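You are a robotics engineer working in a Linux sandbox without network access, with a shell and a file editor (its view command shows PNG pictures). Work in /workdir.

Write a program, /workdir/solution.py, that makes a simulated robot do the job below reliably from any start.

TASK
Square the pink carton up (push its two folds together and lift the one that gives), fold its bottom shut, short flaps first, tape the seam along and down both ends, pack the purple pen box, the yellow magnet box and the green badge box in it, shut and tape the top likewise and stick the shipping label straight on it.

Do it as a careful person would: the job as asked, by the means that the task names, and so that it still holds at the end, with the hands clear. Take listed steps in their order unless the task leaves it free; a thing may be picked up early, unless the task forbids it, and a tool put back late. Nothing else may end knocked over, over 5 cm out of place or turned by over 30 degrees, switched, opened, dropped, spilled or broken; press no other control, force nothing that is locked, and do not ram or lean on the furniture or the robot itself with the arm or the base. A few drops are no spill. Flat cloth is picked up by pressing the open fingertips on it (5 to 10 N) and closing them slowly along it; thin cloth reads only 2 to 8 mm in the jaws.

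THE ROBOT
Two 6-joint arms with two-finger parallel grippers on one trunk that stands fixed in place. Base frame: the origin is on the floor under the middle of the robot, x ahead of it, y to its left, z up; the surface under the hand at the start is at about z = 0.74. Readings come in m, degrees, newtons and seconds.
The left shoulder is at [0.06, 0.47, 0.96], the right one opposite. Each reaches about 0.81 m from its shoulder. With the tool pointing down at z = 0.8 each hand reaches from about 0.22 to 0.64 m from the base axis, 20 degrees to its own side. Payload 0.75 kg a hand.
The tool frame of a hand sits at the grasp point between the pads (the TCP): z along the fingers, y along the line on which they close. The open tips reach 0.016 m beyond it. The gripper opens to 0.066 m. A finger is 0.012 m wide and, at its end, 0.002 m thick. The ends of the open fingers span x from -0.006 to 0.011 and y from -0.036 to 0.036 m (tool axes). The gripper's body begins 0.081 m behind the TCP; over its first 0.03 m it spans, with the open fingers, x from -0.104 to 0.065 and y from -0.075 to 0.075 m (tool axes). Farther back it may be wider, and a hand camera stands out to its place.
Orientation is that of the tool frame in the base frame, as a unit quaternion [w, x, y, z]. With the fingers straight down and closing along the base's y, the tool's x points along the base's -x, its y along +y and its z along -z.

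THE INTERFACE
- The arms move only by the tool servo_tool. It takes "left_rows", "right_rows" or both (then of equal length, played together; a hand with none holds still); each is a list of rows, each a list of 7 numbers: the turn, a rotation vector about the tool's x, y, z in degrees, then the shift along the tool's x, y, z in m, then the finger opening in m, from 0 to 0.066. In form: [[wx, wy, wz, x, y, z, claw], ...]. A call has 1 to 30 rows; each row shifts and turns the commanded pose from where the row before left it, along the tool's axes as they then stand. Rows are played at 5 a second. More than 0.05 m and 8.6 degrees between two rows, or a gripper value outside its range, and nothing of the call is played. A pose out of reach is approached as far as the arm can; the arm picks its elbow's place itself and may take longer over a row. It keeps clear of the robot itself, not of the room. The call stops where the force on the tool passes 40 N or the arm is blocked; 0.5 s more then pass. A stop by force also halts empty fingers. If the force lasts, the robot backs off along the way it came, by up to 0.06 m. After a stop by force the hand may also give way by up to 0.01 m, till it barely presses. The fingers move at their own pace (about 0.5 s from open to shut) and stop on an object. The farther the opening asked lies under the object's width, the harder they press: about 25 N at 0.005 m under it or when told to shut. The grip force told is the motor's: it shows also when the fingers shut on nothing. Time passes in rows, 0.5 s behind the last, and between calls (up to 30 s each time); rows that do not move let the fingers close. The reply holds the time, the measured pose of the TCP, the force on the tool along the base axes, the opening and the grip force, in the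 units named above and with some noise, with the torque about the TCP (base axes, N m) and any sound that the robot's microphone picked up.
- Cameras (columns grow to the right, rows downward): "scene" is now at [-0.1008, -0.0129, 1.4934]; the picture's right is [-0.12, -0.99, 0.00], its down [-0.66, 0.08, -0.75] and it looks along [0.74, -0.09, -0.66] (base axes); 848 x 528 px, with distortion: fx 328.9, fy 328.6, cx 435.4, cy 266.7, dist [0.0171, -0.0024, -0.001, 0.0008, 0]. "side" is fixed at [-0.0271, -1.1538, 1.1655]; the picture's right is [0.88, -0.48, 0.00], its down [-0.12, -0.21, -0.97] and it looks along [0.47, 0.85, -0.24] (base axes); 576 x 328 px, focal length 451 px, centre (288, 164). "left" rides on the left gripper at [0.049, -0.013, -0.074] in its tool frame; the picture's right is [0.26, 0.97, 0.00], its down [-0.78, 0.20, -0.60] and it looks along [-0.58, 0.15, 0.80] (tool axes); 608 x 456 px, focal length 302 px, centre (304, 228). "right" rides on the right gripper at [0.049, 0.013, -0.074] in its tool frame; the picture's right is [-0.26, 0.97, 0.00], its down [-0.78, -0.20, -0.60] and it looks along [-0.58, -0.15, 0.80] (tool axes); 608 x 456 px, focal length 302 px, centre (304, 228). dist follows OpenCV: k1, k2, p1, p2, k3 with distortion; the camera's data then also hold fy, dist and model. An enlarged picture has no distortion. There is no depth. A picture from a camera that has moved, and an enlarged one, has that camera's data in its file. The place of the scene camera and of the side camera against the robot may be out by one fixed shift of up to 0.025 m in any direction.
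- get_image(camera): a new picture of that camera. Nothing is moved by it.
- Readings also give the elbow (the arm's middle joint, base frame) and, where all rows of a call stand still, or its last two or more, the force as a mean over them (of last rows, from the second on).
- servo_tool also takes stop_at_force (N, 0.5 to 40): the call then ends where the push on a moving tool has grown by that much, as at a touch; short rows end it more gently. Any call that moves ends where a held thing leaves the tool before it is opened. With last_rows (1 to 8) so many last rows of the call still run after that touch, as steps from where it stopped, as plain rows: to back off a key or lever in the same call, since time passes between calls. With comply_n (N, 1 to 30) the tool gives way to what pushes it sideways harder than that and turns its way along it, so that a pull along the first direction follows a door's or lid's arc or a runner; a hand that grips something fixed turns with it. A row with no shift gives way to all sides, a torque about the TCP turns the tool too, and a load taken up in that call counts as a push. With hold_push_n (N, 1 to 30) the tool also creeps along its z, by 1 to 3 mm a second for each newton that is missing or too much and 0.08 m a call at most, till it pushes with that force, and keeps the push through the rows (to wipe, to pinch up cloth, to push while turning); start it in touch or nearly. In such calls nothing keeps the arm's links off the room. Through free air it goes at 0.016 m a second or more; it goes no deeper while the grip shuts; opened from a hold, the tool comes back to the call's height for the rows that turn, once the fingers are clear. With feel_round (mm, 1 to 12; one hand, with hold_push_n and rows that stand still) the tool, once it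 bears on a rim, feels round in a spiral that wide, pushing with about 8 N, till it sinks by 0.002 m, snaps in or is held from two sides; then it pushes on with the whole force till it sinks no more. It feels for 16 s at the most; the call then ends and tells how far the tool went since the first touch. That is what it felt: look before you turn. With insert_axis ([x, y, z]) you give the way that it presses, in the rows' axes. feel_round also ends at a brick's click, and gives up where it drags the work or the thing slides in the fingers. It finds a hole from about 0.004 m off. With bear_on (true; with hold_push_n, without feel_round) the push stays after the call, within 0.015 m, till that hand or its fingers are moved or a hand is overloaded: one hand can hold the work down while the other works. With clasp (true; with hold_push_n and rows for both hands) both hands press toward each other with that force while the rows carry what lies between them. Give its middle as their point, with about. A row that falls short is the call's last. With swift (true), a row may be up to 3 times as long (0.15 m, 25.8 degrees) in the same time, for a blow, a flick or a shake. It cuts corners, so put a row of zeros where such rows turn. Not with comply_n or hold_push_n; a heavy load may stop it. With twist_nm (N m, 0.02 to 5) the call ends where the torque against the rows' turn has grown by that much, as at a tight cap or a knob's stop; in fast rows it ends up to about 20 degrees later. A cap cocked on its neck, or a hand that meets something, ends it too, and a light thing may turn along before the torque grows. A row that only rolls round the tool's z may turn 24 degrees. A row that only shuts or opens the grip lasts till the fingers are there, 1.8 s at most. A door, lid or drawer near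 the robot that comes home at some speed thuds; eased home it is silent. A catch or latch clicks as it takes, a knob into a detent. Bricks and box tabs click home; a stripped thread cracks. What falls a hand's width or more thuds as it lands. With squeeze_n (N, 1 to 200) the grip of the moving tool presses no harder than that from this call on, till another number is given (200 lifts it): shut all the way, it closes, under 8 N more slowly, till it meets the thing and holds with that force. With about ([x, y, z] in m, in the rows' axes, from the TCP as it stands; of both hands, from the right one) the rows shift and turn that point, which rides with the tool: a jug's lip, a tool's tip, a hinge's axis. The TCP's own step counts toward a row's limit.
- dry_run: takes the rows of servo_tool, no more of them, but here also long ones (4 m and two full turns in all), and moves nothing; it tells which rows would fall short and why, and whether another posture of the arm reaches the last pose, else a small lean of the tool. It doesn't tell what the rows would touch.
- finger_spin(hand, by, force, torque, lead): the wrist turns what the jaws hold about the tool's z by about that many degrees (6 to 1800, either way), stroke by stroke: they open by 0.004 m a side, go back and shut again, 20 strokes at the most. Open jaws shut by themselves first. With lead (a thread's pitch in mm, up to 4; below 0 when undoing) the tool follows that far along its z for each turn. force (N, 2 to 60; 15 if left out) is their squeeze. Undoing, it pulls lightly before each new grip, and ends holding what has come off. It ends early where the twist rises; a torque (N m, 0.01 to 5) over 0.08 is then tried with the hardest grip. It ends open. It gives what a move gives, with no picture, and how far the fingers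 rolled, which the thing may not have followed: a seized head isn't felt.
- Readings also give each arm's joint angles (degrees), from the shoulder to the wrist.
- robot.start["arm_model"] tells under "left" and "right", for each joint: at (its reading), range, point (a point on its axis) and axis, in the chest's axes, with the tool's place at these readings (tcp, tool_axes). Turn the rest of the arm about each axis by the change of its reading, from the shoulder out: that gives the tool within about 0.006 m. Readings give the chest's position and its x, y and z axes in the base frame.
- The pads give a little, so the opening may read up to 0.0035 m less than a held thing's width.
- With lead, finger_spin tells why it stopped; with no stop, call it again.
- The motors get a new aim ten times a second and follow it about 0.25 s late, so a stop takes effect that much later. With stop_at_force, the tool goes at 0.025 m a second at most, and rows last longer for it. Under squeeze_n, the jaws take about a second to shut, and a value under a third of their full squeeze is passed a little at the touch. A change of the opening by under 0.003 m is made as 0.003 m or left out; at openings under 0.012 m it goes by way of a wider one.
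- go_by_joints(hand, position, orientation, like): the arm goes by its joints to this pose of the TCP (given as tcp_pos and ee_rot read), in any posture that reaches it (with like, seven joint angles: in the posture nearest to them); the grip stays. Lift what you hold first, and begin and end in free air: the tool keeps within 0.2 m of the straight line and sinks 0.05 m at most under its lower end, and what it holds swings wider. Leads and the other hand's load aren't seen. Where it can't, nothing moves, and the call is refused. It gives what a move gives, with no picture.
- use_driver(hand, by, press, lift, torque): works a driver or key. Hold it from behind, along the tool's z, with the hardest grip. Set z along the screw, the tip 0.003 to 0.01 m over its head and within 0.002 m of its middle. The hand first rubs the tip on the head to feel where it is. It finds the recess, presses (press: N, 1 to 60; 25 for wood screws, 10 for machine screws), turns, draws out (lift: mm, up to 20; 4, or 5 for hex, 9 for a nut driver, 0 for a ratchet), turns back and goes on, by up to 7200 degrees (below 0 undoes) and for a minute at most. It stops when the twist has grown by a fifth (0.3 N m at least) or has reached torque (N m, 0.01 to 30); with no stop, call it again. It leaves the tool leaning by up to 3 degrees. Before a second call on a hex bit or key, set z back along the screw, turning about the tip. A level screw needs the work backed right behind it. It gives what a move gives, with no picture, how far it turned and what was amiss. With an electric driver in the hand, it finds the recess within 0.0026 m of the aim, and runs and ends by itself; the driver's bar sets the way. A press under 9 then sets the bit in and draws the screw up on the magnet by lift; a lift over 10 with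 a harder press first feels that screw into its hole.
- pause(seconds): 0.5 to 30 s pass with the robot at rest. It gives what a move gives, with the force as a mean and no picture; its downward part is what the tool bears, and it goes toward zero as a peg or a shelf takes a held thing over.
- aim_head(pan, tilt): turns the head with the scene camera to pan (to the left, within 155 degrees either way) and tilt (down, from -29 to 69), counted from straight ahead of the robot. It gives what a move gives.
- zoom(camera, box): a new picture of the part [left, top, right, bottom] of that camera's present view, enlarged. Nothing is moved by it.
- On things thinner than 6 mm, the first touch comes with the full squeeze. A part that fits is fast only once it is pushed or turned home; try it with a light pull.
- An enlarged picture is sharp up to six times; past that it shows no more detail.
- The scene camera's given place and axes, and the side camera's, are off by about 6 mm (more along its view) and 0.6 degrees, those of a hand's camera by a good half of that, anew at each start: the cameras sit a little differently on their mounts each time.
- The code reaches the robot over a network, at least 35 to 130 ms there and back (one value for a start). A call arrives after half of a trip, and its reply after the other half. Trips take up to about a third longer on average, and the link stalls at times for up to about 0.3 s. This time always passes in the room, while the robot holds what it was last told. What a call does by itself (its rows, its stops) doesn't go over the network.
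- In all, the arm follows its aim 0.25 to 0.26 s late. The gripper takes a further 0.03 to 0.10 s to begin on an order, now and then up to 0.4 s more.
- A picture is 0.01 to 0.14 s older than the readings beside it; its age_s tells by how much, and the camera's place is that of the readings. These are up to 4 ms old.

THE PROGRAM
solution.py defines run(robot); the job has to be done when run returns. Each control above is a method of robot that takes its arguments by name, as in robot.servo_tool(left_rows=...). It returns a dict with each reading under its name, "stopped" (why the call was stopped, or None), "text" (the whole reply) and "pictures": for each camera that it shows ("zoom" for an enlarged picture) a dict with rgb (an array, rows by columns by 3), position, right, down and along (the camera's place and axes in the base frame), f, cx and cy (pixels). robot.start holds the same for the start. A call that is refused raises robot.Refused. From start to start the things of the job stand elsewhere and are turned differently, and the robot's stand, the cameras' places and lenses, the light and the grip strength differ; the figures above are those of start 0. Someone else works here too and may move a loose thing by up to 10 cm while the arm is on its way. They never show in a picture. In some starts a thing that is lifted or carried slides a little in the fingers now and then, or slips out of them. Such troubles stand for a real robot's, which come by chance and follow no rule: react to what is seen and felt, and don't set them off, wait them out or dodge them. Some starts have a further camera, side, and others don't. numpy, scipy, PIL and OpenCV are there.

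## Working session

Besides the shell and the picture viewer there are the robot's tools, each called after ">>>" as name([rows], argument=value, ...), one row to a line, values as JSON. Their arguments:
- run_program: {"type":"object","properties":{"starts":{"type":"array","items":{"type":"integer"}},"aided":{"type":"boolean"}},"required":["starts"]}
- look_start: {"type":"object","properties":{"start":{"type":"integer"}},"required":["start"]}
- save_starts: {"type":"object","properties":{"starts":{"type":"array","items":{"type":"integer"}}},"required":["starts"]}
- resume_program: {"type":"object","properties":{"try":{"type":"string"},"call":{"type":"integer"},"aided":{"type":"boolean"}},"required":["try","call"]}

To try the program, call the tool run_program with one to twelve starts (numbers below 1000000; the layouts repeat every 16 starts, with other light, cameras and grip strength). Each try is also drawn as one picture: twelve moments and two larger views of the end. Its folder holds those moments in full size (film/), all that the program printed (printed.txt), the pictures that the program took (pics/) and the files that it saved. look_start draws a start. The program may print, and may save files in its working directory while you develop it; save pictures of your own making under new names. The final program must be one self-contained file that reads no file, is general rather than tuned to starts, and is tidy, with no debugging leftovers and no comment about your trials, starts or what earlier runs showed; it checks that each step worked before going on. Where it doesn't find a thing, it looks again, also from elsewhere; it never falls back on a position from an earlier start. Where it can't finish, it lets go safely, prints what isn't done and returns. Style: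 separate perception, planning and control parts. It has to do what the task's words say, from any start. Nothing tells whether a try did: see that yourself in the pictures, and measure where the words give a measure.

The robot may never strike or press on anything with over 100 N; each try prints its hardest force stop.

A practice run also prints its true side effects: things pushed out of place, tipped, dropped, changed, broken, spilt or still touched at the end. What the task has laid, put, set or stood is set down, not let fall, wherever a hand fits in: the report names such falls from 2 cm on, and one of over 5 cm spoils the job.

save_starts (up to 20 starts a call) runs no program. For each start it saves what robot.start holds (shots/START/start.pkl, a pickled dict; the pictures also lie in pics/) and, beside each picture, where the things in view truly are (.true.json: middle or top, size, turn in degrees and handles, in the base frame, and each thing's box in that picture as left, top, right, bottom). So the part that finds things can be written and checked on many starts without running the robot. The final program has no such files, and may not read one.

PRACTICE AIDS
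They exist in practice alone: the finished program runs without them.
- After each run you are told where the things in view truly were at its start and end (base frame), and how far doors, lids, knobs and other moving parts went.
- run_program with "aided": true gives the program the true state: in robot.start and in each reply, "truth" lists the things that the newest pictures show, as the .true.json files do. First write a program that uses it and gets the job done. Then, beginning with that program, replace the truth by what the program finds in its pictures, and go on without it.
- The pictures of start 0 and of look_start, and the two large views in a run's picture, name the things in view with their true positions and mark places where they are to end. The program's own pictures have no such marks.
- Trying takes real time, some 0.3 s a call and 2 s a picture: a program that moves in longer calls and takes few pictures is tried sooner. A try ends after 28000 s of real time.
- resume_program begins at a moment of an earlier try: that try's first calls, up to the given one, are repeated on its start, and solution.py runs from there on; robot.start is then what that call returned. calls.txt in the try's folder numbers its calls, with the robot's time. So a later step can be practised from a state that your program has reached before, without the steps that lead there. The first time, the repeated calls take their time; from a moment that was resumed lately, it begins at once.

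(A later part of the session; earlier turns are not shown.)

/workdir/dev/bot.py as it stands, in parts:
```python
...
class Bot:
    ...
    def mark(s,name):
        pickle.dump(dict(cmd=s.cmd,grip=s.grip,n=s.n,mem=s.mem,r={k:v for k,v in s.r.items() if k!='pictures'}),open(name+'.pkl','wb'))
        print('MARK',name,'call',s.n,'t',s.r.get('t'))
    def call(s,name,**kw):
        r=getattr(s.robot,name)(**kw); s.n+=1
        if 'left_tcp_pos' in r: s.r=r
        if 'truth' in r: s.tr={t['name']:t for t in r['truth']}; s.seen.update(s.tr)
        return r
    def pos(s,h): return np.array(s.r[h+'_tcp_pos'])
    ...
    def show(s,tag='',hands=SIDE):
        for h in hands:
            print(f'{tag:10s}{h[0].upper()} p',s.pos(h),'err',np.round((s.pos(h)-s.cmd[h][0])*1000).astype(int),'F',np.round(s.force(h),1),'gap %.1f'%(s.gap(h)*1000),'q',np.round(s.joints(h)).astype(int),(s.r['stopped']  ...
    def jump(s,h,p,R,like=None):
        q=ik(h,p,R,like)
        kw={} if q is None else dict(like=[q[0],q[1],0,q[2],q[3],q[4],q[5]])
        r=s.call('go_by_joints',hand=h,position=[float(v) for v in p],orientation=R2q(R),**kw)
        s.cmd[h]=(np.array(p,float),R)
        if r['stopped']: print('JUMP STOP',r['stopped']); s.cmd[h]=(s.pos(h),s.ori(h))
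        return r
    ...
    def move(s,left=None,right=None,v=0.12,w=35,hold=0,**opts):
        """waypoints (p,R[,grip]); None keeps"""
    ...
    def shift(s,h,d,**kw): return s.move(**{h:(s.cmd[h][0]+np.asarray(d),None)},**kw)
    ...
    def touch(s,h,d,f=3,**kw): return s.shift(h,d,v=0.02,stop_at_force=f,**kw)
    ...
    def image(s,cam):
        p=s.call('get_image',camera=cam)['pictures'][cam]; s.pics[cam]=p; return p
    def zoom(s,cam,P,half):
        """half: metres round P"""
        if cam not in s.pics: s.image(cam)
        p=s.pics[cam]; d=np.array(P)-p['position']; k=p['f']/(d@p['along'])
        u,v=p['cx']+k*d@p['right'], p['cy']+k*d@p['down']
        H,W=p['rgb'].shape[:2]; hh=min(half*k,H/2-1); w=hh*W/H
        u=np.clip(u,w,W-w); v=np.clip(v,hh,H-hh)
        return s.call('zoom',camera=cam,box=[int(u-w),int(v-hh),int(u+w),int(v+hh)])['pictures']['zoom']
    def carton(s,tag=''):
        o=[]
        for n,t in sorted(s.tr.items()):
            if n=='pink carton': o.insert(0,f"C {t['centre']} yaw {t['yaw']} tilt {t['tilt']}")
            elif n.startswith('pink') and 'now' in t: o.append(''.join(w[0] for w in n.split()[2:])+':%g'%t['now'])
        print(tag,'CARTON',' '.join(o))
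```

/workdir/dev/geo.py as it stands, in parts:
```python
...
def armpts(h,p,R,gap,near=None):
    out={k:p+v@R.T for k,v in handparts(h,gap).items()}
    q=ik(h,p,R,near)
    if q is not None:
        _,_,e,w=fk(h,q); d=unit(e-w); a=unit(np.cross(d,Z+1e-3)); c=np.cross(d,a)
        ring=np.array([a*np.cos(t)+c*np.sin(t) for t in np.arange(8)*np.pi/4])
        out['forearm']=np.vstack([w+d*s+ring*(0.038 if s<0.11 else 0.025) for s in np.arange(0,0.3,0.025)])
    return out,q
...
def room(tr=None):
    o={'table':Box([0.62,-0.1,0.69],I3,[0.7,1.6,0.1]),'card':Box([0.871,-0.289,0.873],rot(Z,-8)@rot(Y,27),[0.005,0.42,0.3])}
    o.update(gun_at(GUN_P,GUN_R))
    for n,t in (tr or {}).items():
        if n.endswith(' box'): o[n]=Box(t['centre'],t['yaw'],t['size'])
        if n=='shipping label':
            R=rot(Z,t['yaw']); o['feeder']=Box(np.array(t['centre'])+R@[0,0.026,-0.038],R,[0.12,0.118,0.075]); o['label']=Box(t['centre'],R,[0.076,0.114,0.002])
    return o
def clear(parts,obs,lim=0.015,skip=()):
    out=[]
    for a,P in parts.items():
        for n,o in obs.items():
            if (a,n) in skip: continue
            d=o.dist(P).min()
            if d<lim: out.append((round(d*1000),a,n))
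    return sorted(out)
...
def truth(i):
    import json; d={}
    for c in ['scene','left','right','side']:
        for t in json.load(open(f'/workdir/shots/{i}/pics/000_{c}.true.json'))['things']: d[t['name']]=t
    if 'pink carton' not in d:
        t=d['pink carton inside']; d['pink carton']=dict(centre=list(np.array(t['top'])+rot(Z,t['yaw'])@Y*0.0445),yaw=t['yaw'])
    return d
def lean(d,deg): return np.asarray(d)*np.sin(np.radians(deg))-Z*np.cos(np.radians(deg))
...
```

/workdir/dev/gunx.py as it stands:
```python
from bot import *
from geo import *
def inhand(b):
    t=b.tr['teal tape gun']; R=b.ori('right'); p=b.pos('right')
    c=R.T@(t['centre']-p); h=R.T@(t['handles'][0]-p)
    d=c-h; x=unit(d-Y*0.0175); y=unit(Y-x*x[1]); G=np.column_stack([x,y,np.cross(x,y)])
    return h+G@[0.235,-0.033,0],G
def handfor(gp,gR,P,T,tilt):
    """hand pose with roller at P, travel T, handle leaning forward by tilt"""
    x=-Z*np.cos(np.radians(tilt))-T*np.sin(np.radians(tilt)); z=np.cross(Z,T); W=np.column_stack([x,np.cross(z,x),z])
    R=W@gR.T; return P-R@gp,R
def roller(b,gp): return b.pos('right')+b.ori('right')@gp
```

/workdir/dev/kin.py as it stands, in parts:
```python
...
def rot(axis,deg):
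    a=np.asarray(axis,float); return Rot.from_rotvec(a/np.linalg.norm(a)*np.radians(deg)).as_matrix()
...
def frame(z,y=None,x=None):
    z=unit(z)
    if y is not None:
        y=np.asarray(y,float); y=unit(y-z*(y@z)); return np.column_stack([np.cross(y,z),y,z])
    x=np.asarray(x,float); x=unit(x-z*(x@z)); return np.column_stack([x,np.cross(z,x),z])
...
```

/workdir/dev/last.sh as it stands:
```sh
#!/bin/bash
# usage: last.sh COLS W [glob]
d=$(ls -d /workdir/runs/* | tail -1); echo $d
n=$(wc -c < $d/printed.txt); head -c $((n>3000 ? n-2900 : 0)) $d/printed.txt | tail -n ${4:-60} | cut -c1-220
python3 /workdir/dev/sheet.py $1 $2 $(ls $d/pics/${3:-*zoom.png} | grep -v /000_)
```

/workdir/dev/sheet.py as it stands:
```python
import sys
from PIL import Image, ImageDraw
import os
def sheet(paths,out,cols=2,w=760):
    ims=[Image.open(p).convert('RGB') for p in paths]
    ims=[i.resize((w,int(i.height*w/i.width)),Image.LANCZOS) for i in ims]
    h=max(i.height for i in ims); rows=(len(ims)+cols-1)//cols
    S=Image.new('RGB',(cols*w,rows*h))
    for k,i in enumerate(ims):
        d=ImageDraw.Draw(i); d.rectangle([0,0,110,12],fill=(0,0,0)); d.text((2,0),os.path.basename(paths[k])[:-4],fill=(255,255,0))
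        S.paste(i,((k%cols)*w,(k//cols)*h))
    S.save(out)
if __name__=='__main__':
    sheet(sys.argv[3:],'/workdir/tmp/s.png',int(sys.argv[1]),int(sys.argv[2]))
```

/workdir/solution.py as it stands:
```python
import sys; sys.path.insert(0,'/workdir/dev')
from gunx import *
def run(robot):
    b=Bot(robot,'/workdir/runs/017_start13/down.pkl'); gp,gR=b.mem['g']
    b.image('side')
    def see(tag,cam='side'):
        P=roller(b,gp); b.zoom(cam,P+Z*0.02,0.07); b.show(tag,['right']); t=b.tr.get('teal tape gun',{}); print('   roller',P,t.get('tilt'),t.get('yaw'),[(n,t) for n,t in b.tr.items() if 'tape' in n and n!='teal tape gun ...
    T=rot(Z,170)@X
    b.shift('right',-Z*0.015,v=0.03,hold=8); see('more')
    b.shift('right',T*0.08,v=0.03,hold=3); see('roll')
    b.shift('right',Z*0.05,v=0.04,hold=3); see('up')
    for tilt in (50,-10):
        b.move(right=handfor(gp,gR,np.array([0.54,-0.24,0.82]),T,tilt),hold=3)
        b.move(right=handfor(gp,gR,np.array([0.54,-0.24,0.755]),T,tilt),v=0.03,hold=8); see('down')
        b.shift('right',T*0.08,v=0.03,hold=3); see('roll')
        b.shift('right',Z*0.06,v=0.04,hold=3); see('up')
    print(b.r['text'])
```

>>> resume_program(try="017_start13", call=40, aided=true)

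```text
start 13: the program ran to its end; ended at 81 s after 21 calls; force stops 0; side effects: order carton left is still touched; order gun is still touched; picture: runs/018_start13/film.png
truly, at the start (base frame, m): pink carton middle [0.47, -0.055, 0.742], turned -90.0 degrees; purple pen box middle [0.456, 0.25, 0.755], turned 31.0 degrees; pink carton inside top [0.425, -0.055, 0.828], turned -90.0 degrees; yellow magnet box middle [0.355, 0.136, 0.756], turned 7.0 degrees; green badge box middle [0.515, 0.128, 0.758], turned -87.0 degrees; shipping label middle [0.6, 0.17, 0.815], turned -90.0 degrees; pink carton left bottom flap middle [0.38, -0.02, 0.749], turned to 0.0 degrees (shut 90.0, open 0.0); pink carton front bottom flap middle [0.376, -0.055, 0.742], turned to 0.0 degrees (shut 90.0, open 0.0); label feeder middle [0.626, 0.17, 0.777], turned -90.0 degrees; pink carton back bottom flap middle [0.376, -0.225, 0.752], turned to 0.0 degrees (shut 90.0, open 0.0); pink carton left wall middle [0.47, -0.02, 0.749], turned to 2.0 degrees (shut 90.0, open 0.0); pink carton right bottom flap middle [0.38, -0.26, 0.745], turned to -0.0 degrees (shut 90.0, open 0.0); pink carton back wall middle [0.47, -0.225, 0.752], turned to 178.0 degrees (shut 90.0, open 0.0); pink carton right wall middle [0.47, -0.26, 0.745], turned to 2.0 degrees (shut 90.0, open 0.0); pink carton left top flap middle [0.56, -0.02, 0.749], turned to 0.0 degrees (shut 90.0, open 0.0); pink carton front top flap middle [0.564, -0.055, 0.742], turned to 0.0 degrees (shut 90.0, open 0.0)
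truly, at the end (base frame, m): pink carton middle [0.475, -0.062, 0.742], turned -90.0 degrees; purple pen box middle [0.456, 0.25, 0.755], turned 31.0 degrees; pink carton inside top [0.431, -0.061, 0.828], turned -90.0 degrees; yellow magnet box middle [0.355, 0.136, 0.756], turned 7.0 degrees; green badge box middle [0.515, 0.128, 0.758], turned -87.0 degrees; shipping label middle [0.6, 0.17, 0.815], turned -90.0 degrees; pink carton left wall middle [0.476, -0.026, 0.749], turned to 2.0 degrees (shut 90.0, open 0.0); pink carton left bottom flap middle [0.386, -0.026, 0.749], turned to 0.0 degrees (shut 90.0, open 0.0); pink carton front bottom flap middle [0.382, -0.061, 0.742], turned to 0.0 degrees (shut 90.0, open 0.0); pink carton left top flap middle [0.566, -0.027, 0.749], turned to 0.0 degrees (shut 90.0, open 0.0); teal tape gun middle [0.54, -0.248, 0.929], turned -96.0 degrees; pink carton front top flap middle [0.569, -0.062, 0.742], turned to 0.0 degrees (shut 90.0, open 0.0); pink carton back wall middle [0.474, -0.231, 0.752], turned to 178.0 degrees (shut 90.0, open 0.0); pink carton back bottom flap middle [0.38, -0.231, 0.752], turned to 0.0 degrees (shut 90.0, open 0.0); label feeder middle [0.626, 0.17, 0.777], turned -90.0 degrees; pink carton back top flap middle [0.568, -0.232, 0.751], turned to 0.4 degrees (shut 90.0, open 0.0)
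truly, parts that move: pink carton left bottom flap turns from 90 (shut) to 0 (open) degrees: 0 at the start, 0 to 0 on the way, 0 at the end; pink carton front bottom flap turns from 90 (shut) to 0 (open) degrees: 0 at the start, 0 to 0 on the way, 0 at the end; pink carton back bottom flap turns from 90 (shut) to 0 (open) degrees: 0 at the start, 0 to 0 on the way, 0 at the end; pink carton left wall turns from 90 (shut) to 0 (open) degrees: 2 at the start, 2 to 2 on the way, 2 at the end; pink carton right bottom flap turns from 90 (shut) to 0 (open) degrees: -0 at the start, -0 to -0 on the way, -0 at the end; pink carton back wall turns from 90 (shut) to 0 (open) degrees: 178 at the start, 178 to 178 on the way, 178 at the end; pink carton right wall turns from 90 (shut) to 0 (open) degrees: 2 at the start, 2 to 2 on the way, 2 at the end; pink carton left top flap turns from 90 (shut) to 0 (open) degrees: 0 at the start, 0 to 0 on the way, 0 at the end
 -0.244  0.791] 89 -12.0 []
   PLAN WARN right 0 [ 0.368 -0.22   0.937] [ 43.7 -12.9 133.  -51.8  15.6 176.2] [ 47.975  -5.536 142.177  58.569 -21.153  67.508]
   NOTE ['right hand out of reach, approached as far as the arm can: row 4 (row 4: joint 6 at its end (1 is at the shoulder); short by 0.007 m and 1.0 degrees)']
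roll      R p [ 0.365 -0.224  0.991] err [ 70 -17  54] F [ 2.5  2.1 -3.5] gap 21.6 q [ 46 -15 134 -52  18 176] 
   roller [ 0.51  -0.246  0.792] 88 -13.0 []
   PLAN WARN right 0 [ 0.295 -0.207  0.944] [ 45.9 -14.8 134.3 -51.5  17.9 176.5] [ 65.692 -12.245 147.237  82.583 -32.295  54.973]
up        R p [ 0.367 -0.224  1.04 ] err [ 72 -17  44] F [-0.3  0.3 -6.2] gap 21.6 q [ 45 -19 126 -29  27 152] 
   roller [ 0.507 -0.247  0.839] 87 -13.0 []
   PLAN WARN right 0 [ 0.317 -0.211  1.001] [ 45.2 -18.7 126.5 -28.9  27.2 152. ] [ 57.605 -20.178 138.43  116.441 -26.1    14.825]
   NOTE ['right hand out of reach, approached as far as the arm can: row 10 (row 10: the arm is stretched; short by 0.003 m and 1.0 degrees)']
   PLAN WARN right 0 [ 0.611 -0.263  1.05 ] [ 13.   46.1  20.1  25.2  99.9 119. ] None
down      R p [ 0.609 -0.258  1.011] err [-1  5 21] F [4.7 1.2 5.6] gap 21.6 q [ 13  42  40  26  85 112] 
   roller [ 0.584 -0.247  0.766] 90 6.0 []
roll      R p [ 0.54  -0.253  1.013] err [ 8 -4 22] F [ 3.8  0.2 11.6] gap 21.6 q [ 15  22  74  27  68 107] 
   roller [ 0.527 -0.238  0.766] 91 -1.0 []
up        R p [ 0.522 -0.25   1.034] err [-10  -1 -17] F [ 0.4  0.2 -5.8] gap 21.6 q [ 16  21  70  25  77 112] 
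   roller [ 0.489 -0.246  0.789] 88 -96.0 []
t: 80.9
left_tcp_pos: [0.4521, -0.0029, 0.7677]
left_ee_rot: [0.159, 0.378, 0.909, -0.069]
left_force: [-2.0, 1.4, 10.3]
left_mean force: [-2.1, 1.62, 10.49]
left_still pressing with: 10
left_ft_torque: [0.0, 0.22, -0.05]
left_finger_gap: 0.0299
left_finger_force: 0.0
left_joint angles: [50.9, 53.9, 0.0, 62.3, -2.4, 43.9, 7.2]
left_elbow: [0.2351, 0.2549, 1.0878]
right_tcp_pos: [0.5216, -0.2501, 1.0336]
right_ee_rot: [-0.149, 0.739, 0.632, 0.181]
right_force: [0.6, 0.0, -5.0]
right_mean force: [0.38, 0.25, -5.81]
right_ft_torque: [0.03, 0.07, 0.02]
right_finger_gap: 0.0216
right_finger_force: 33.2
right_joint angles: [16.3, 21.2, 0.0, 70.1, 24.8, 77.1, 112.1]
right_elbow: [0.2179, -0.4239, 1.2181]
right joints allow a turn about the tool's z of: [60.0, -280.0]
chest position: [0.0001, 0.0001, 0.96]
chest axes: [[1.0, 0.0, 0.0001], [0.0, 1.0, 0.0], [-0.0001, 0.0, 1.0]]
head pan, tilt: [-20.0, 42.0]
```

```bash
cd /workdir; dev/last.sh 3 600
```

```text
/workdir/runs/018_start13
more      R p [ 0.518 -0.241  1.007] err [3 0 5] F [-0.2 -0.   8.8] gap 21.6 q [ 20  11  94  23  44 103] 
   roller [ 0.576 -0.239  0.767] 90 -11.0 []
roll      R p [ 0.443 -0.229  1.005] err [ 6 -2  3] F [2.9 0.2 6. ] gap 21.9 q [ 27  -1 109  19  38 110] 
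   roller [ 0.501 -0.229  0.765] 90 -10.0 []
up        R p [ 0.433 -0.231  1.025] err [ -3  -4 -27] F [ 0.4 -0.2 -6. ] gap 21.6 q [ 27  -2 105  16  48 114] 
   roller [ 0.474 -0.239  0.781] 88 -15.0 []
   PLAN WARN right 4 [ 0.374 -0.221  1.002] [ 42.283 -14.113 129.956 -39.385  16.576 162.993] [ 46.816 -14.6   135.515 103.197 -17.461  19.762]
   NOTE ['right hand out of reach, approached as far as the arm can: row 5 (row 5: joint 6 at its end (1 is at the shoulder); short by 0.011 m and 4.0 degrees)']
   PLAN WARN right 0
```

View /workdir/tmp/s.png

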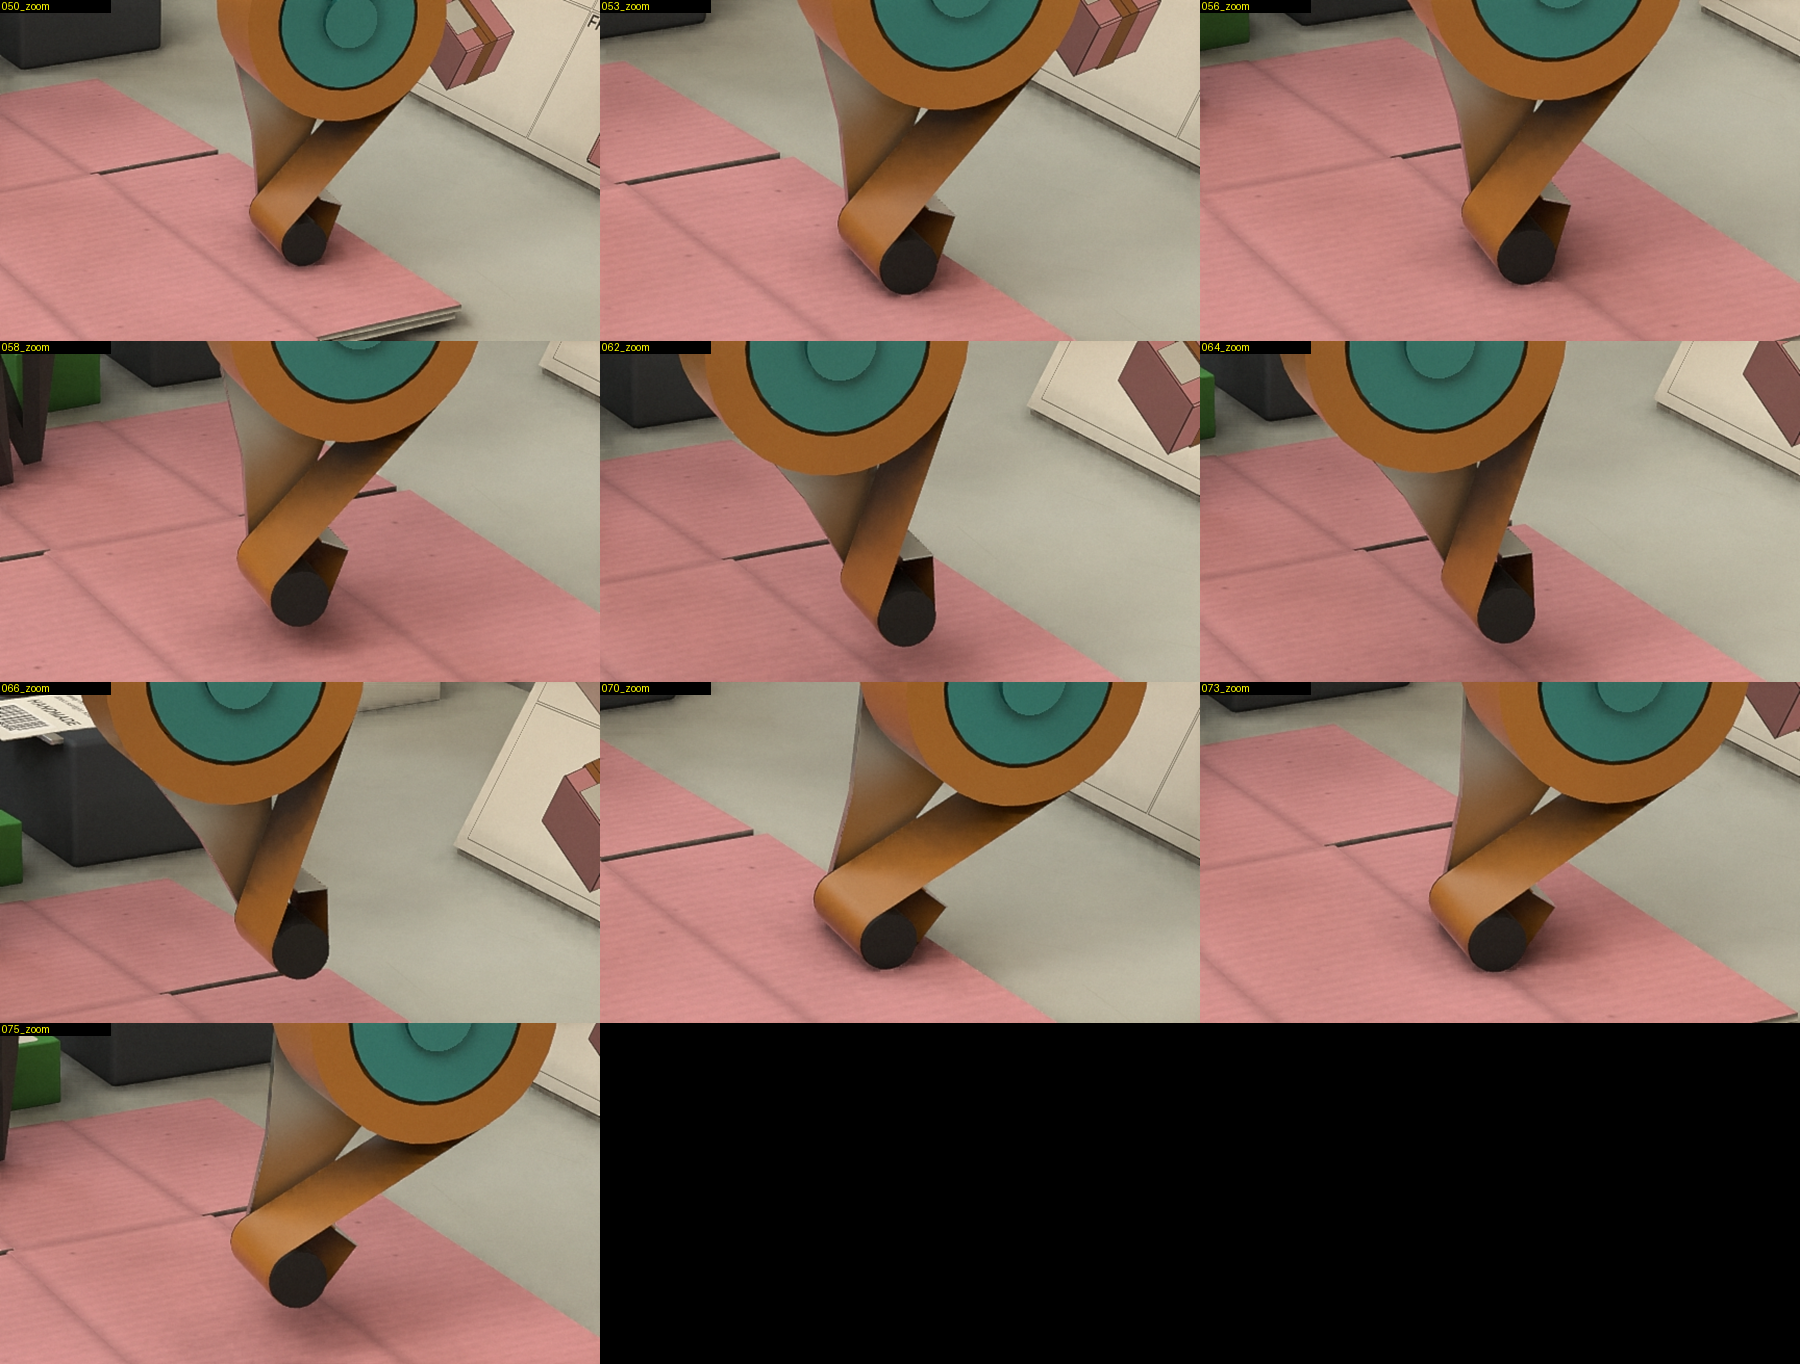

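```bash
cd /workdir
cat runs/010_start11/solution.py; cat runs/010_start11/printed.txt | cut -c1-200
```

```text
import sys; sys.path.insert(0,'/workdir/dev')
from bot import *
from geo import *
def run(robot):
    b=Bot(robot)
    b.call('aim_head',pan=-12,tilt=48); b.image('scene'); b.image('side')
    c=np.array([0.461,-0.084,0.74]); u=rot(Z,-97)@X; a=np.cross(Z,u)
    LF=c-u*0.122; H0=c+u*0.12; RF=H0+u*0.172
    RL=frame(lean(u,25),x=-u); RR=frame(lean(-u,10),x=-u)
    pl=LF-u*0.018-RL[:,2]*0.016; pr=RF+u*0.02-RR[:,2]*0.016
    b.jump('left',pl+Z*0.08,RL); b.jump('right',pr+Z*0.08,RR)
    b.move((pl+Z*0.028,None),(pr+Z*0.025,None))
    b.touch('left',-Z*0.04,5); b.touch('right',-Z*0.04,5)
    b.move((b.cmd['left'][0]-Z*0.001,None),(b.cmd['right'][0]+Z*0.002,None))
    b.shift('left',u*0.018); b.show('l in')
    b.shift('right',-u*0.012)
    for i in range(6):
        b.shift('right',-u*0.005,hold=2); b.show('push',['right'])
        if b.force('right')@u>8: break
    b.zoom('scene',c+u*0.08,0.2); b.carton()
    b.mark('pushed')
    p0=b.cmd['right'][0]; l0=b.cmd['left'][0]
    for th in [10,20,30,45,60,75,90]:
        t=np.radians(th); d=(np.cos(t)-1)*u*0.17+Z*np.sin(t)*0.17*(1-th/90*0.15); s=u*0.07*min(1,th/60)**2
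        b.move((l0+s,frame(lean(u,25+22*min(1,th/60)**2),x=-u)),(p0+d+s,None),v=0.05,hold=2); b.show('th %d'%th,['right'])
        if th in (20,45,90): b.zoom('scene',c+u*0.08+Z*0.05,0.22); b.carton()
    b.zoom('side',c+u*0.08+Z*0.05,0.2)
    b.mark('square')
    b.shift('right',u*0.06,v=0.04); b.zoom('scene',c+u*0.08+Z*0.05,0.22); b.carton()
    b.call('pause',seconds=10); b.image('scene'); b.carton()
l in      L p [0.474 0.049 0.762] err [2 2 2] F [-3.1  2.8  1.3] gap 66.1 q [ 38  55  62  26  54 -73] 
l in      R p [ 0.421 -0.396  0.759] err [-2  0 -1] F [0.7 1.5 0.2] gap 66.1 q [  6  27 118  17  35  89] 
push      R p [ 0.422 -0.383  0.76 ] err [-3 -4  0] F [-2.7 -1.   0.8] gap 66.1 q [  8  27 117  17  35  92] 
push      R p [ 0.424 -0.38   0.761] err [-2 -6  0] F [-2.6 -2.   0.6] gap 66.1 q [  9  27 117  17  35  93] 
push      R p [ 0.424 -0.378  0.76 ] err [-2 -9 -1] F [-3.2 -3.1  1.2] gap 65.8 q [  9  27 117  16  35  93] 
push      R p [ 0.426 -0.375  0.76 ] err [ -1 -11   0] F [-3.4 -4.6  0.9] gap 65.8 q [ 10  28 116  16  35  94] 
push      R p [ 0.426 -0.373  0.76 ] err [ -2 -14   0] F [-3.6 -5.4  0. ] gap 66.1 q [ 10  28 116  16  35  95] 
push      R p [ 0.426 -0.37   0.76 ] err [ -2 -16   0] F [-3.8 -7.1  2.8] gap 65.8 q [ 10  28 116  16  35  96] 
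 CARTON C [0.471, -0.07, 0.742] yaw -99.0 tilt 0 bbf:0 btf:0 bw:178 fbf:0 ftf:-0 lbf:0 ltf:0 lw:2 rbf:-0
MARK pushed call 18 t 19.7
th 10     R p [ 0.423 -0.368  0.781] err [ -6 -15  -9] F [-0.2 -4.9 -2. ] gap 66.1 q [ 11  25 116  14  40  98] 
th 20     R p [ 0.425 -0.369  0.807] err [ -4 -17  -9] F [-1.  -6.9 -1.9] gap 66.1 q [ 11  21 114  13  44 100] 
 CARTON C [0.472, -0.073, 0.756] yaw -99.0 tilt 6 bbf:0 btf:0 bw:178 fbf:-0 ftf:0.2 lbf:0 ltf:0 lw:2 rbf:-0
th 30     R p [ 0.426 -0.369  0.83 ] err [ -3 -20 -11] F [-0.9 -8.6 -0.8] gap 66.1 q [ 11  18 114  12  48 102] 
th 45     R p [ 0.429 -0.371  0.861] err [ -1 -27 -10] F [ -1.1 -13.2   0.8] gap 66.1 q [ 11  15 111  10  53 104] 
 CARTON C [0.479, -0.084, 0.774] yaw -100.0 tilt 14 bbf:0 btf:0 bw:178 fbf:-0 ftf:0.2 lbf:0 ltf:0 lw:2 rbf:-0
th 60     R p [ 0.432 -0.364  0.888] err [  2 -24  -4] F [-1.1 -9.2  5.9] gap 66.1 q [ 12  12 109  10  57 106] 
th 75     R p [ 0.444 -0.317  0.917] err [  9 -18  13] F [ -3.5 -10.1  18.3] gap 66.1 q [ 18  12 103   9  60 112] 
th 90     R p [ 0.445 -0.268  0.907] err [  4 -13   2] F [-1.  -5.4  3.1] gap 66.1 q [ 24  17  98   9  61 118] 
 CARTON C [0.467, -0.138, 0.748] yaw -99.0 tilt 3 bbf:0 btf:0 bw:85.8 fbf:1.1 lbf:0 ltf:0 lw:94.3 rbf:-0 rtf:0.1 rw:94.3
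MARK square call 29 t 32.0
 CARTON C [0.46, -0.146, 0.747] yaw -98.0 tilt 1 bbf:0 bw:100.4 fbf:1.1 ftf:0.2 lbf:0 ltf:0 lw:79.6 rbf:-0 rtf:0.1 rw:79.6
 CARTON C [0.459, -0.148, 0.747] yaw -98.0 tilt 1 bbf:0 bw:100.5 fbf:1.1 ftf:0.2 lbf:0 ltf:0 lw:79.5 rbf:-0 rtf:0.1 rw:79.5
```

```bash
cd /workdir; cat > solution.py <<'E'
import sys; sys.path.insert(0,'/workdir/dev')
from bot import *
from geo import *
def vpose(H,u,th,lam,bb,dz=0):
    t=np.radians(th); z=lean(-u,lam); up=-u*np.cos(np.radians(lam))+Z*np.sin(np.radians(lam))
    R=frame(z,y=up); tip=H+(0.174-bb)*(u*np.cos(t)+Z*np.sin(t))+Z*dz
    return tip+up*0.033-z*0.016,R
def run(robot):
    b=Bot(robot)
    b.call('aim_head',pan=-12,tilt=48); b.image('scene'); b.image('side')
    c=np.array([0.461,-0.084,0.74]); u=rot(Z,-97)@X; a=np.cross(Z,u)
    LF=c-u*0.122; H=c+u*0.12
    RL=frame(lean(u,25),x=-u)
    pl=LF-u*0.018-RL[:,2]*0.016; pr,RR=vpose(H,u,0,25,-0.015)
    print(clear(armpts('right',pr,RR,0.066)[0],room(truth(11))))
    b.jump('left',pl+Z*0.08,RL); b.jump('right',pr+Z*0.08,RR)
    b.move((pl+Z*0.028,None),(pr+Z*0.025,None))
    b.touch('left',-Z*0.04,5); b.touch('right',-Z*0.04,5); b.show('touch')
    dz=b.pos('right')[2]-pr[2]; print(dz)
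    b.move((b.cmd['left'][0]-Z*0.001,None),(b.cmd['right'][0]+Z*0.0,None))
    b.shift('left',u*0.018); b.show('l in')
    b.mark('down'); l0=b.cmd['left'][0]
    def see(tag): b.show(tag,['right']); b.zoom('side',c+u*0.14+Z*0.05,0.15); b.carton()
    b.move(right=vpose(H,u,0,35,0.012,dz),v=0.03,hold=2); see('push')
    b.move(right=vpose(H,u,0,45,0.03,dz),v=0.03,hold=2); see('push')
    b.move(right=vpose(H,u,0,45,0.05,dz),v=0.03,hold=2); see('push')
    b.mark('pushed')
    for th in [15,30,50,70,90]:
        s=u*0.07*min(1,th/60)**2
        b.move((l0+s,frame(lean(u,25+22*min(1,th/60)**2),x=-u)),vpose(H+s-u*0.01,u,th,45,0.045,dz+0.005),v=0.05,hold=2); see('th %d'%th)
    b.mem.update(H=H+s,u=u,dz=dz)
    b.mark('square')
E
```

```text
(no output)
```

>>> run_program(starts=[11], aided=true)

```text
start 11: the program ran to its end; ended at 27 s after 26 calls; force stops 0; side effects: order carton left is still touched; order carton right is still touched; order carton back is still touched; picture: runs/019_start11/film.png
truly, at the start (base frame, m): pink carton middle [0.461, -0.084, 0.742], turned -97.0 degrees; purple pen box middle [0.489, 0.245, 0.755], turned -160.0 degrees; pink carton inside top [0.417, -0.079, 0.828], turned -97.0 degrees; yellow magnet box middle [0.353, 0.112, 0.756], turned 101.0 degrees; green badge box middle [0.497, 0.152, 0.758], turned 174.0 degrees; shipping label middle [0.648, 0.115, 0.815], turned -118.0 degrees; pink carton front bottom flap middle [0.368, -0.073, 0.742], turned to 0.0 degrees (shut 90.0, open 0.0); pink carton left bottom flap middle [0.376, -0.038, 0.749], turned to 0.0 degrees (shut 90.0, open 0.0); pink carton back bottom flap middle [0.347, -0.241, 0.752], turned to 0.0 degrees (shut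 90.0, open 0.0); pink carton left wall middle [0.466, -0.05, 0.749], turned to 2.0 degrees (shut 90.0, open 0.0); pink carton back wall middle [0.44, -0.253, 0.752], turned to 178.0 degrees (shut 90.0, open 0.0); pink carton left top flap middle [0.555, -0.061, 0.749], turned to 0.0 degrees (shut 90.0, open 0.0); pink carton front top flap middle [0.554, -0.096, 0.742], turned to 0.0 degrees (shut 90.0, open 0.0); pink carton back top flap middle [0.533, -0.265, 0.752], turned to 0.0 degrees (shut 90.0, open 0.0)
truly, at the end (base frame, m): pink carton middle [0.477, -0.118, 0.797], turned -98.0 degrees; purple pen box middle [0.489, 0.245, 0.755], turned -160.0 degrees; pink carton inside top [0.438, -0.072, 0.874], turned -98.0 degrees; yellow magnet box middle [0.353, 0.112, 0.756], turned 101.0 degrees; green badge box middle [0.497, 0.152, 0.758], turned 174.0 degrees; shipping label middle [0.648, 0.115, 0.815], turned -118.0 degrees; pink carton back wall middle [0.457, -0.263, 0.884], turned to 178.0 degrees (shut 90.0, open 0.0); pink carton left wall middle [0.482, -0.084, 0.786], turned to 2.1 degrees (shut 90.0, open 0.0); pink carton back top flap middle [0.55, -0.276, 0.884], turned to 0.0 degrees (shut 90.0, open 0.0); pink carton right bottom flap middle [0.363, -0.284, 0.894], turned to -0.0 degrees (shut 90.0, open 0.0); pink carton back bottom flap middle [0.364, -0.25, 0.884], turned to 0.0 degrees (shut 90.0, open 0.0); pink carton left bottom flap middle [0.393, -0.071, 0.786], turned to 0.0 degrees (shut 90.0, open 0.0); pink carton left top flap middle [0.571, -0.096, 0.787], turned to 0.0 degrees (shut 90.0, open 0.0); pink carton front bottom flap middle [0.384, -0.105, 0.797], turned to -0.0 degrees (shut 90.0, open 0.0); pink carton front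 top flap middle [0.57, -0.131, 0.797], turned to 0.0 degrees (shut 90.0, open 0.0); label feeder middle [0.671, 0.103, 0.777], turned -118.0 degrees
truly, parts that move: pink carton front bottom flap turns from 90 (shut) to 0 (open) degrees: 0 at the start, 0 to 0 on the way, -0 at the end; pink carton left bottom flap turns from 90 (shut) to 0 (open) degrees: 0 at the start, 0 to 0 on the way, 0 at the end; pink carton back bottom flap turns from 90 (shut) to 0 (open) degrees: 0 at the start, 0 to 0 on the way, 0 at the end; pink carton left wall turns from 90 (shut) to 0 (open) degrees: 2 at the start, 2 to 2.1 on the way, 2.1 at the end; pink carton back wall turns from 90 (shut) to 0 (open) degrees: 178 at the start, 178 to 178 on the way, 178 at the end; pink carton left top flap turns from 90 (shut) to 0 (open) degrees: 0 at the start, 0 to 0 on the way, 0 at the end; pink carton front top flap turns from 90 (shut) to 0 (open) degrees: 0 at the start, 0 to 0 on the way, 0 at the end; pink carton back top flap turns from 90 (shut) to 0 (open) degrees: 0 at the start, 0 to 0 on the way, 0 at the end
[(-1, 'tip', 'table'), (12, 'finger', 'table')]
touch     L p [0.474 0.065 0.761] err [0 0 0] F [-0.3 -0.2 -0.9] gap 66.1 q [ 37  53  66  27  52 -75] stopped in row 8 (right hand): the force on the tool changed by as much as was asked; the 
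touch     R p [ 0.425 -0.367  0.771] err [0 0 0] F [0.6 1.2 3.7] gap 65.5 q [  3  27 119  43  38 -25] stopped in row 8 (right hand): the force on the tool changed by as much as was asked; the 
0.002352672769970532
l in      L p [0.474 0.049 0.762] err [2 2 2] F [-3.3  3.   1.3] gap 66.1 q [ 39  55  62  26  53 -72] 
l in      R p [ 0.425 -0.367  0.771] err [0 0 0] F [0.3 1.6 3.2] gap 65.5 q [  3  27 119  42  38 -25] 
MARK down call 10 t 12.1
push      R p [ 0.431 -0.35   0.776] err [ 3 -3  2] F [ 0.2 -2.   0.4] gap 66.1 q [  1  29 119  56  42 -38] 
 CARTON C [0.466, -0.077, 0.742] yaw -98.0 tilt 0 bbf:0 btf:0 bw:178 fbf:0 ftf:0 lbf:0 ltf:0 lw:2
push      R p [ 0.431 -0.338  0.777] err [ 1 -4  0] F [-1.  -2.4  0.5] gap 66.1 q [ -1  32 119  68  49 -50] 
 CARTON C [0.468, -0.073, 0.744] yaw -99.0 tilt 1 bbf:0 btf:0 bw:178 fbf:0 ftf:0 lbf:0 ltf:0 lw:2
push      R p [ 0.433 -0.321  0.777] err [ 0 -7  0] F [-2.6 -3.6  3.2] gap 66.1 q [  2  32 119  70  48 -49] 
 CARTON C [0.467, -0.073, 0.749] yaw -99.0 tilt 3 bbf:0 btf:0 bw:178 fbf:0 ftf:0 lbf:0 ltf:0 lw:2
MARK pushed call 16 t 17.3
th 15     R p [ 0.433 -0.313  0.81 ] err [ 0 -4 -5] F [ 1.9 -0.9 -2.7] gap 66.1 q [  3  27 119  66  49 -42] 
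 CARTON C [0.466, -0.081, 0.761] yaw -99.0 tilt 9 bbf:0 btf:0 bw:178 fbf:-0 ftf:0 lbf:0 ltf:0 lw:2
th 30     R p [ 0.431 -0.313  0.839] err [-2 -3 -8] F [ 1.  -0.7 -2.6] gap 66.1 q [  3  22 119  62  52 -36] 
 CARTON C [0.464, -0.088, 0.77] yaw -100.0 tilt 13 bbf:0 btf:0 bw:178 fbf:-0 ftf:0 lbf:0 ltf:0 lw:2
th 50     R p [ 0.43  -0.313  0.873] err [-3 -1 -8] F [-0.4 -0.2 -1.8] gap 66.1 q [  3  17 118  58  55 -29] 
 CARTON C [0.461, -0.116, 0.784] yaw -99.0 tilt 21 bbf:0 btf:0 bw:178 fbf:-0 ftf:0 lbf:0 ltf:0 lw:2
th 70     R p [ 0.44  -0.312  0.897] err [  5 -18  -6] F [-0.7 -7.7  1.6] gap 66.1 q [  3  15 116  56  55 -24] 
 CARTON C [0.467, -0.127, 0.792] yaw -99.0 tilt 25 bbf:0 btf:0 bw:178 fbf:-0 ftf:0 lbf:0 ltf:0 lw:2
th 90     R p [ 0.461 -0.299  0.911] err [ 20 -48   0] F [ -3.4 -23.8  11. ] gap 66.1 q [  6  14 113  56  52 -18] 
 CARTON C [0.477, -0.118, 0.797] yaw -98.0 tilt 27 bbf:0 btf:0 bw:178 fbf:-0 ftf:0 lbf:0 ltf:0 lw:2.1
MARK square call 26 t 26.5
```

```bash
cd /workdir; dev/last.sh 3 600
```

```text
/workdir/runs/019_start11
```

View /workdir/tmp/s.png

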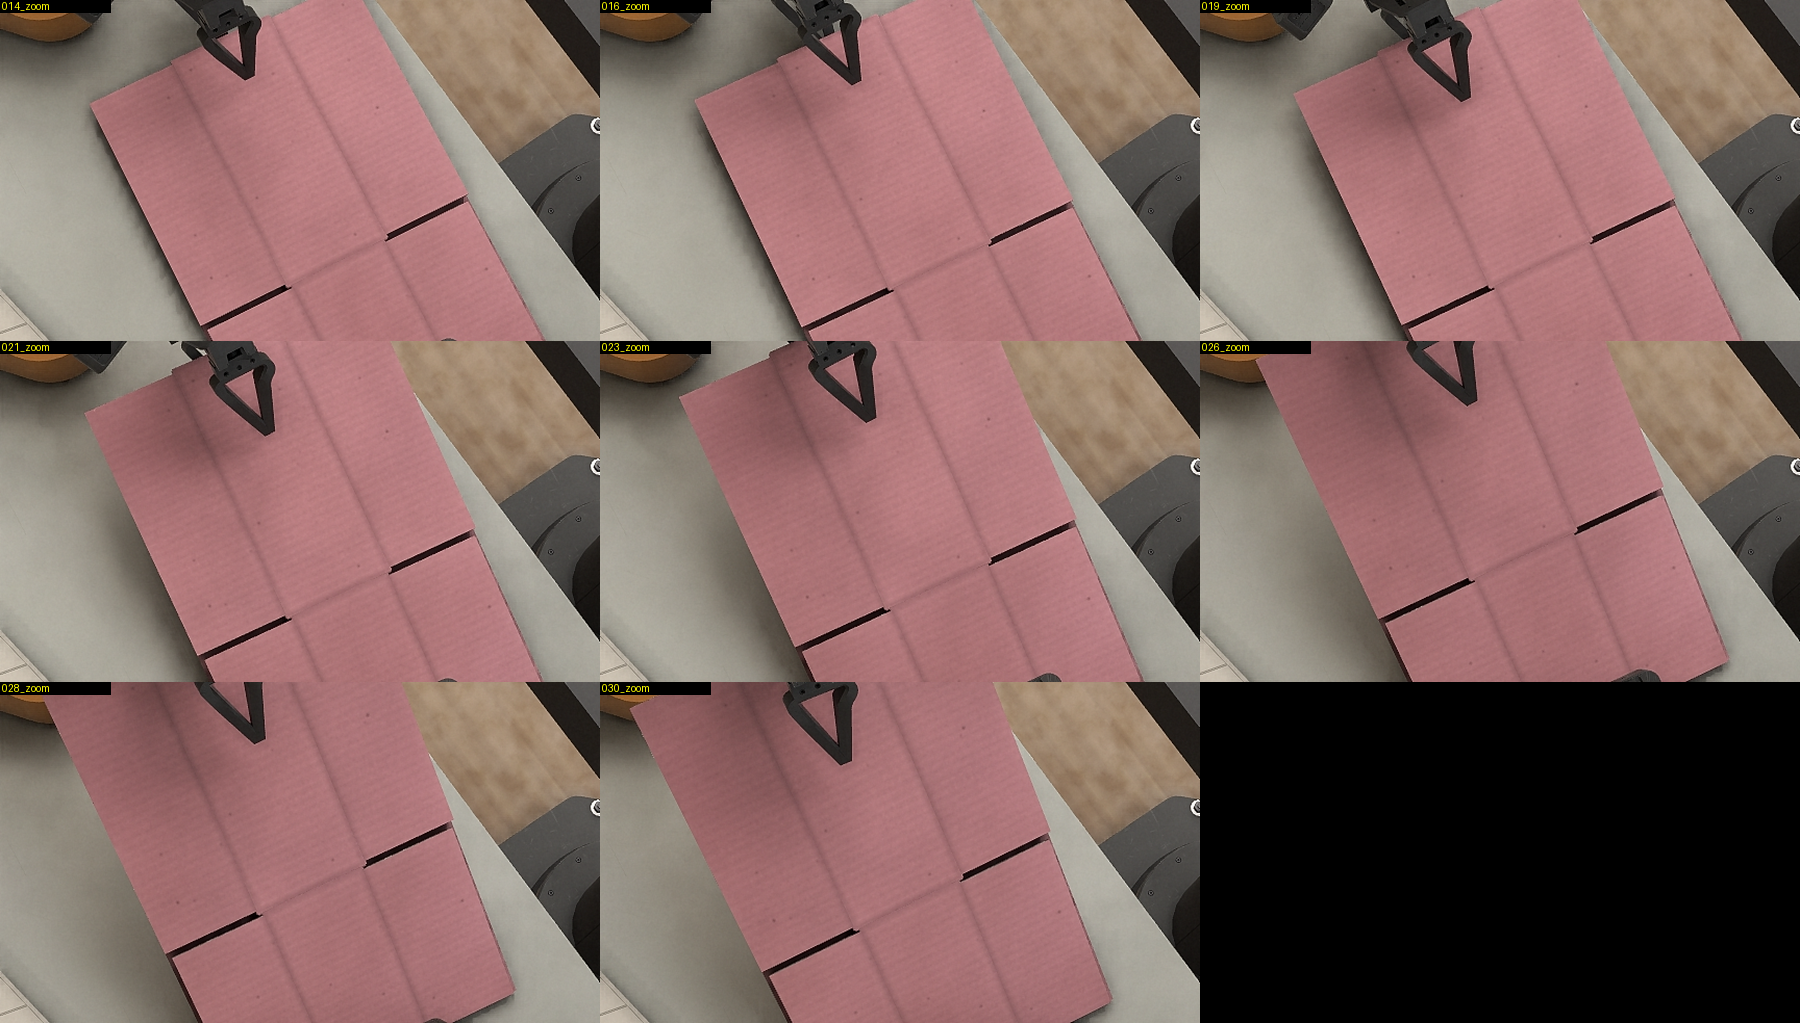

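```bash
cd /workdir; cat > solution.py <<'E'
import sys; sys.path.insert(0,'/workdir/dev')
from bot import *
from geo import *
def run(robot):
    b=Bot(robot,'/workdir/runs/010_start11/pushed.pkl')
    u=rot(Z,-97)@X; c=np.array([0.461,-0.084,0.74])
    b.image('scene')
    for i in range(7):
        b.move((b.cmd['left'][0]+u*0.006,None),(b.cmd['right'][0]-u*0.005,None),hold=3); b.show('push'); b.zoom('scene',c+u*0.1,0.17); b.carton()
E
```

```text
(no output)
```

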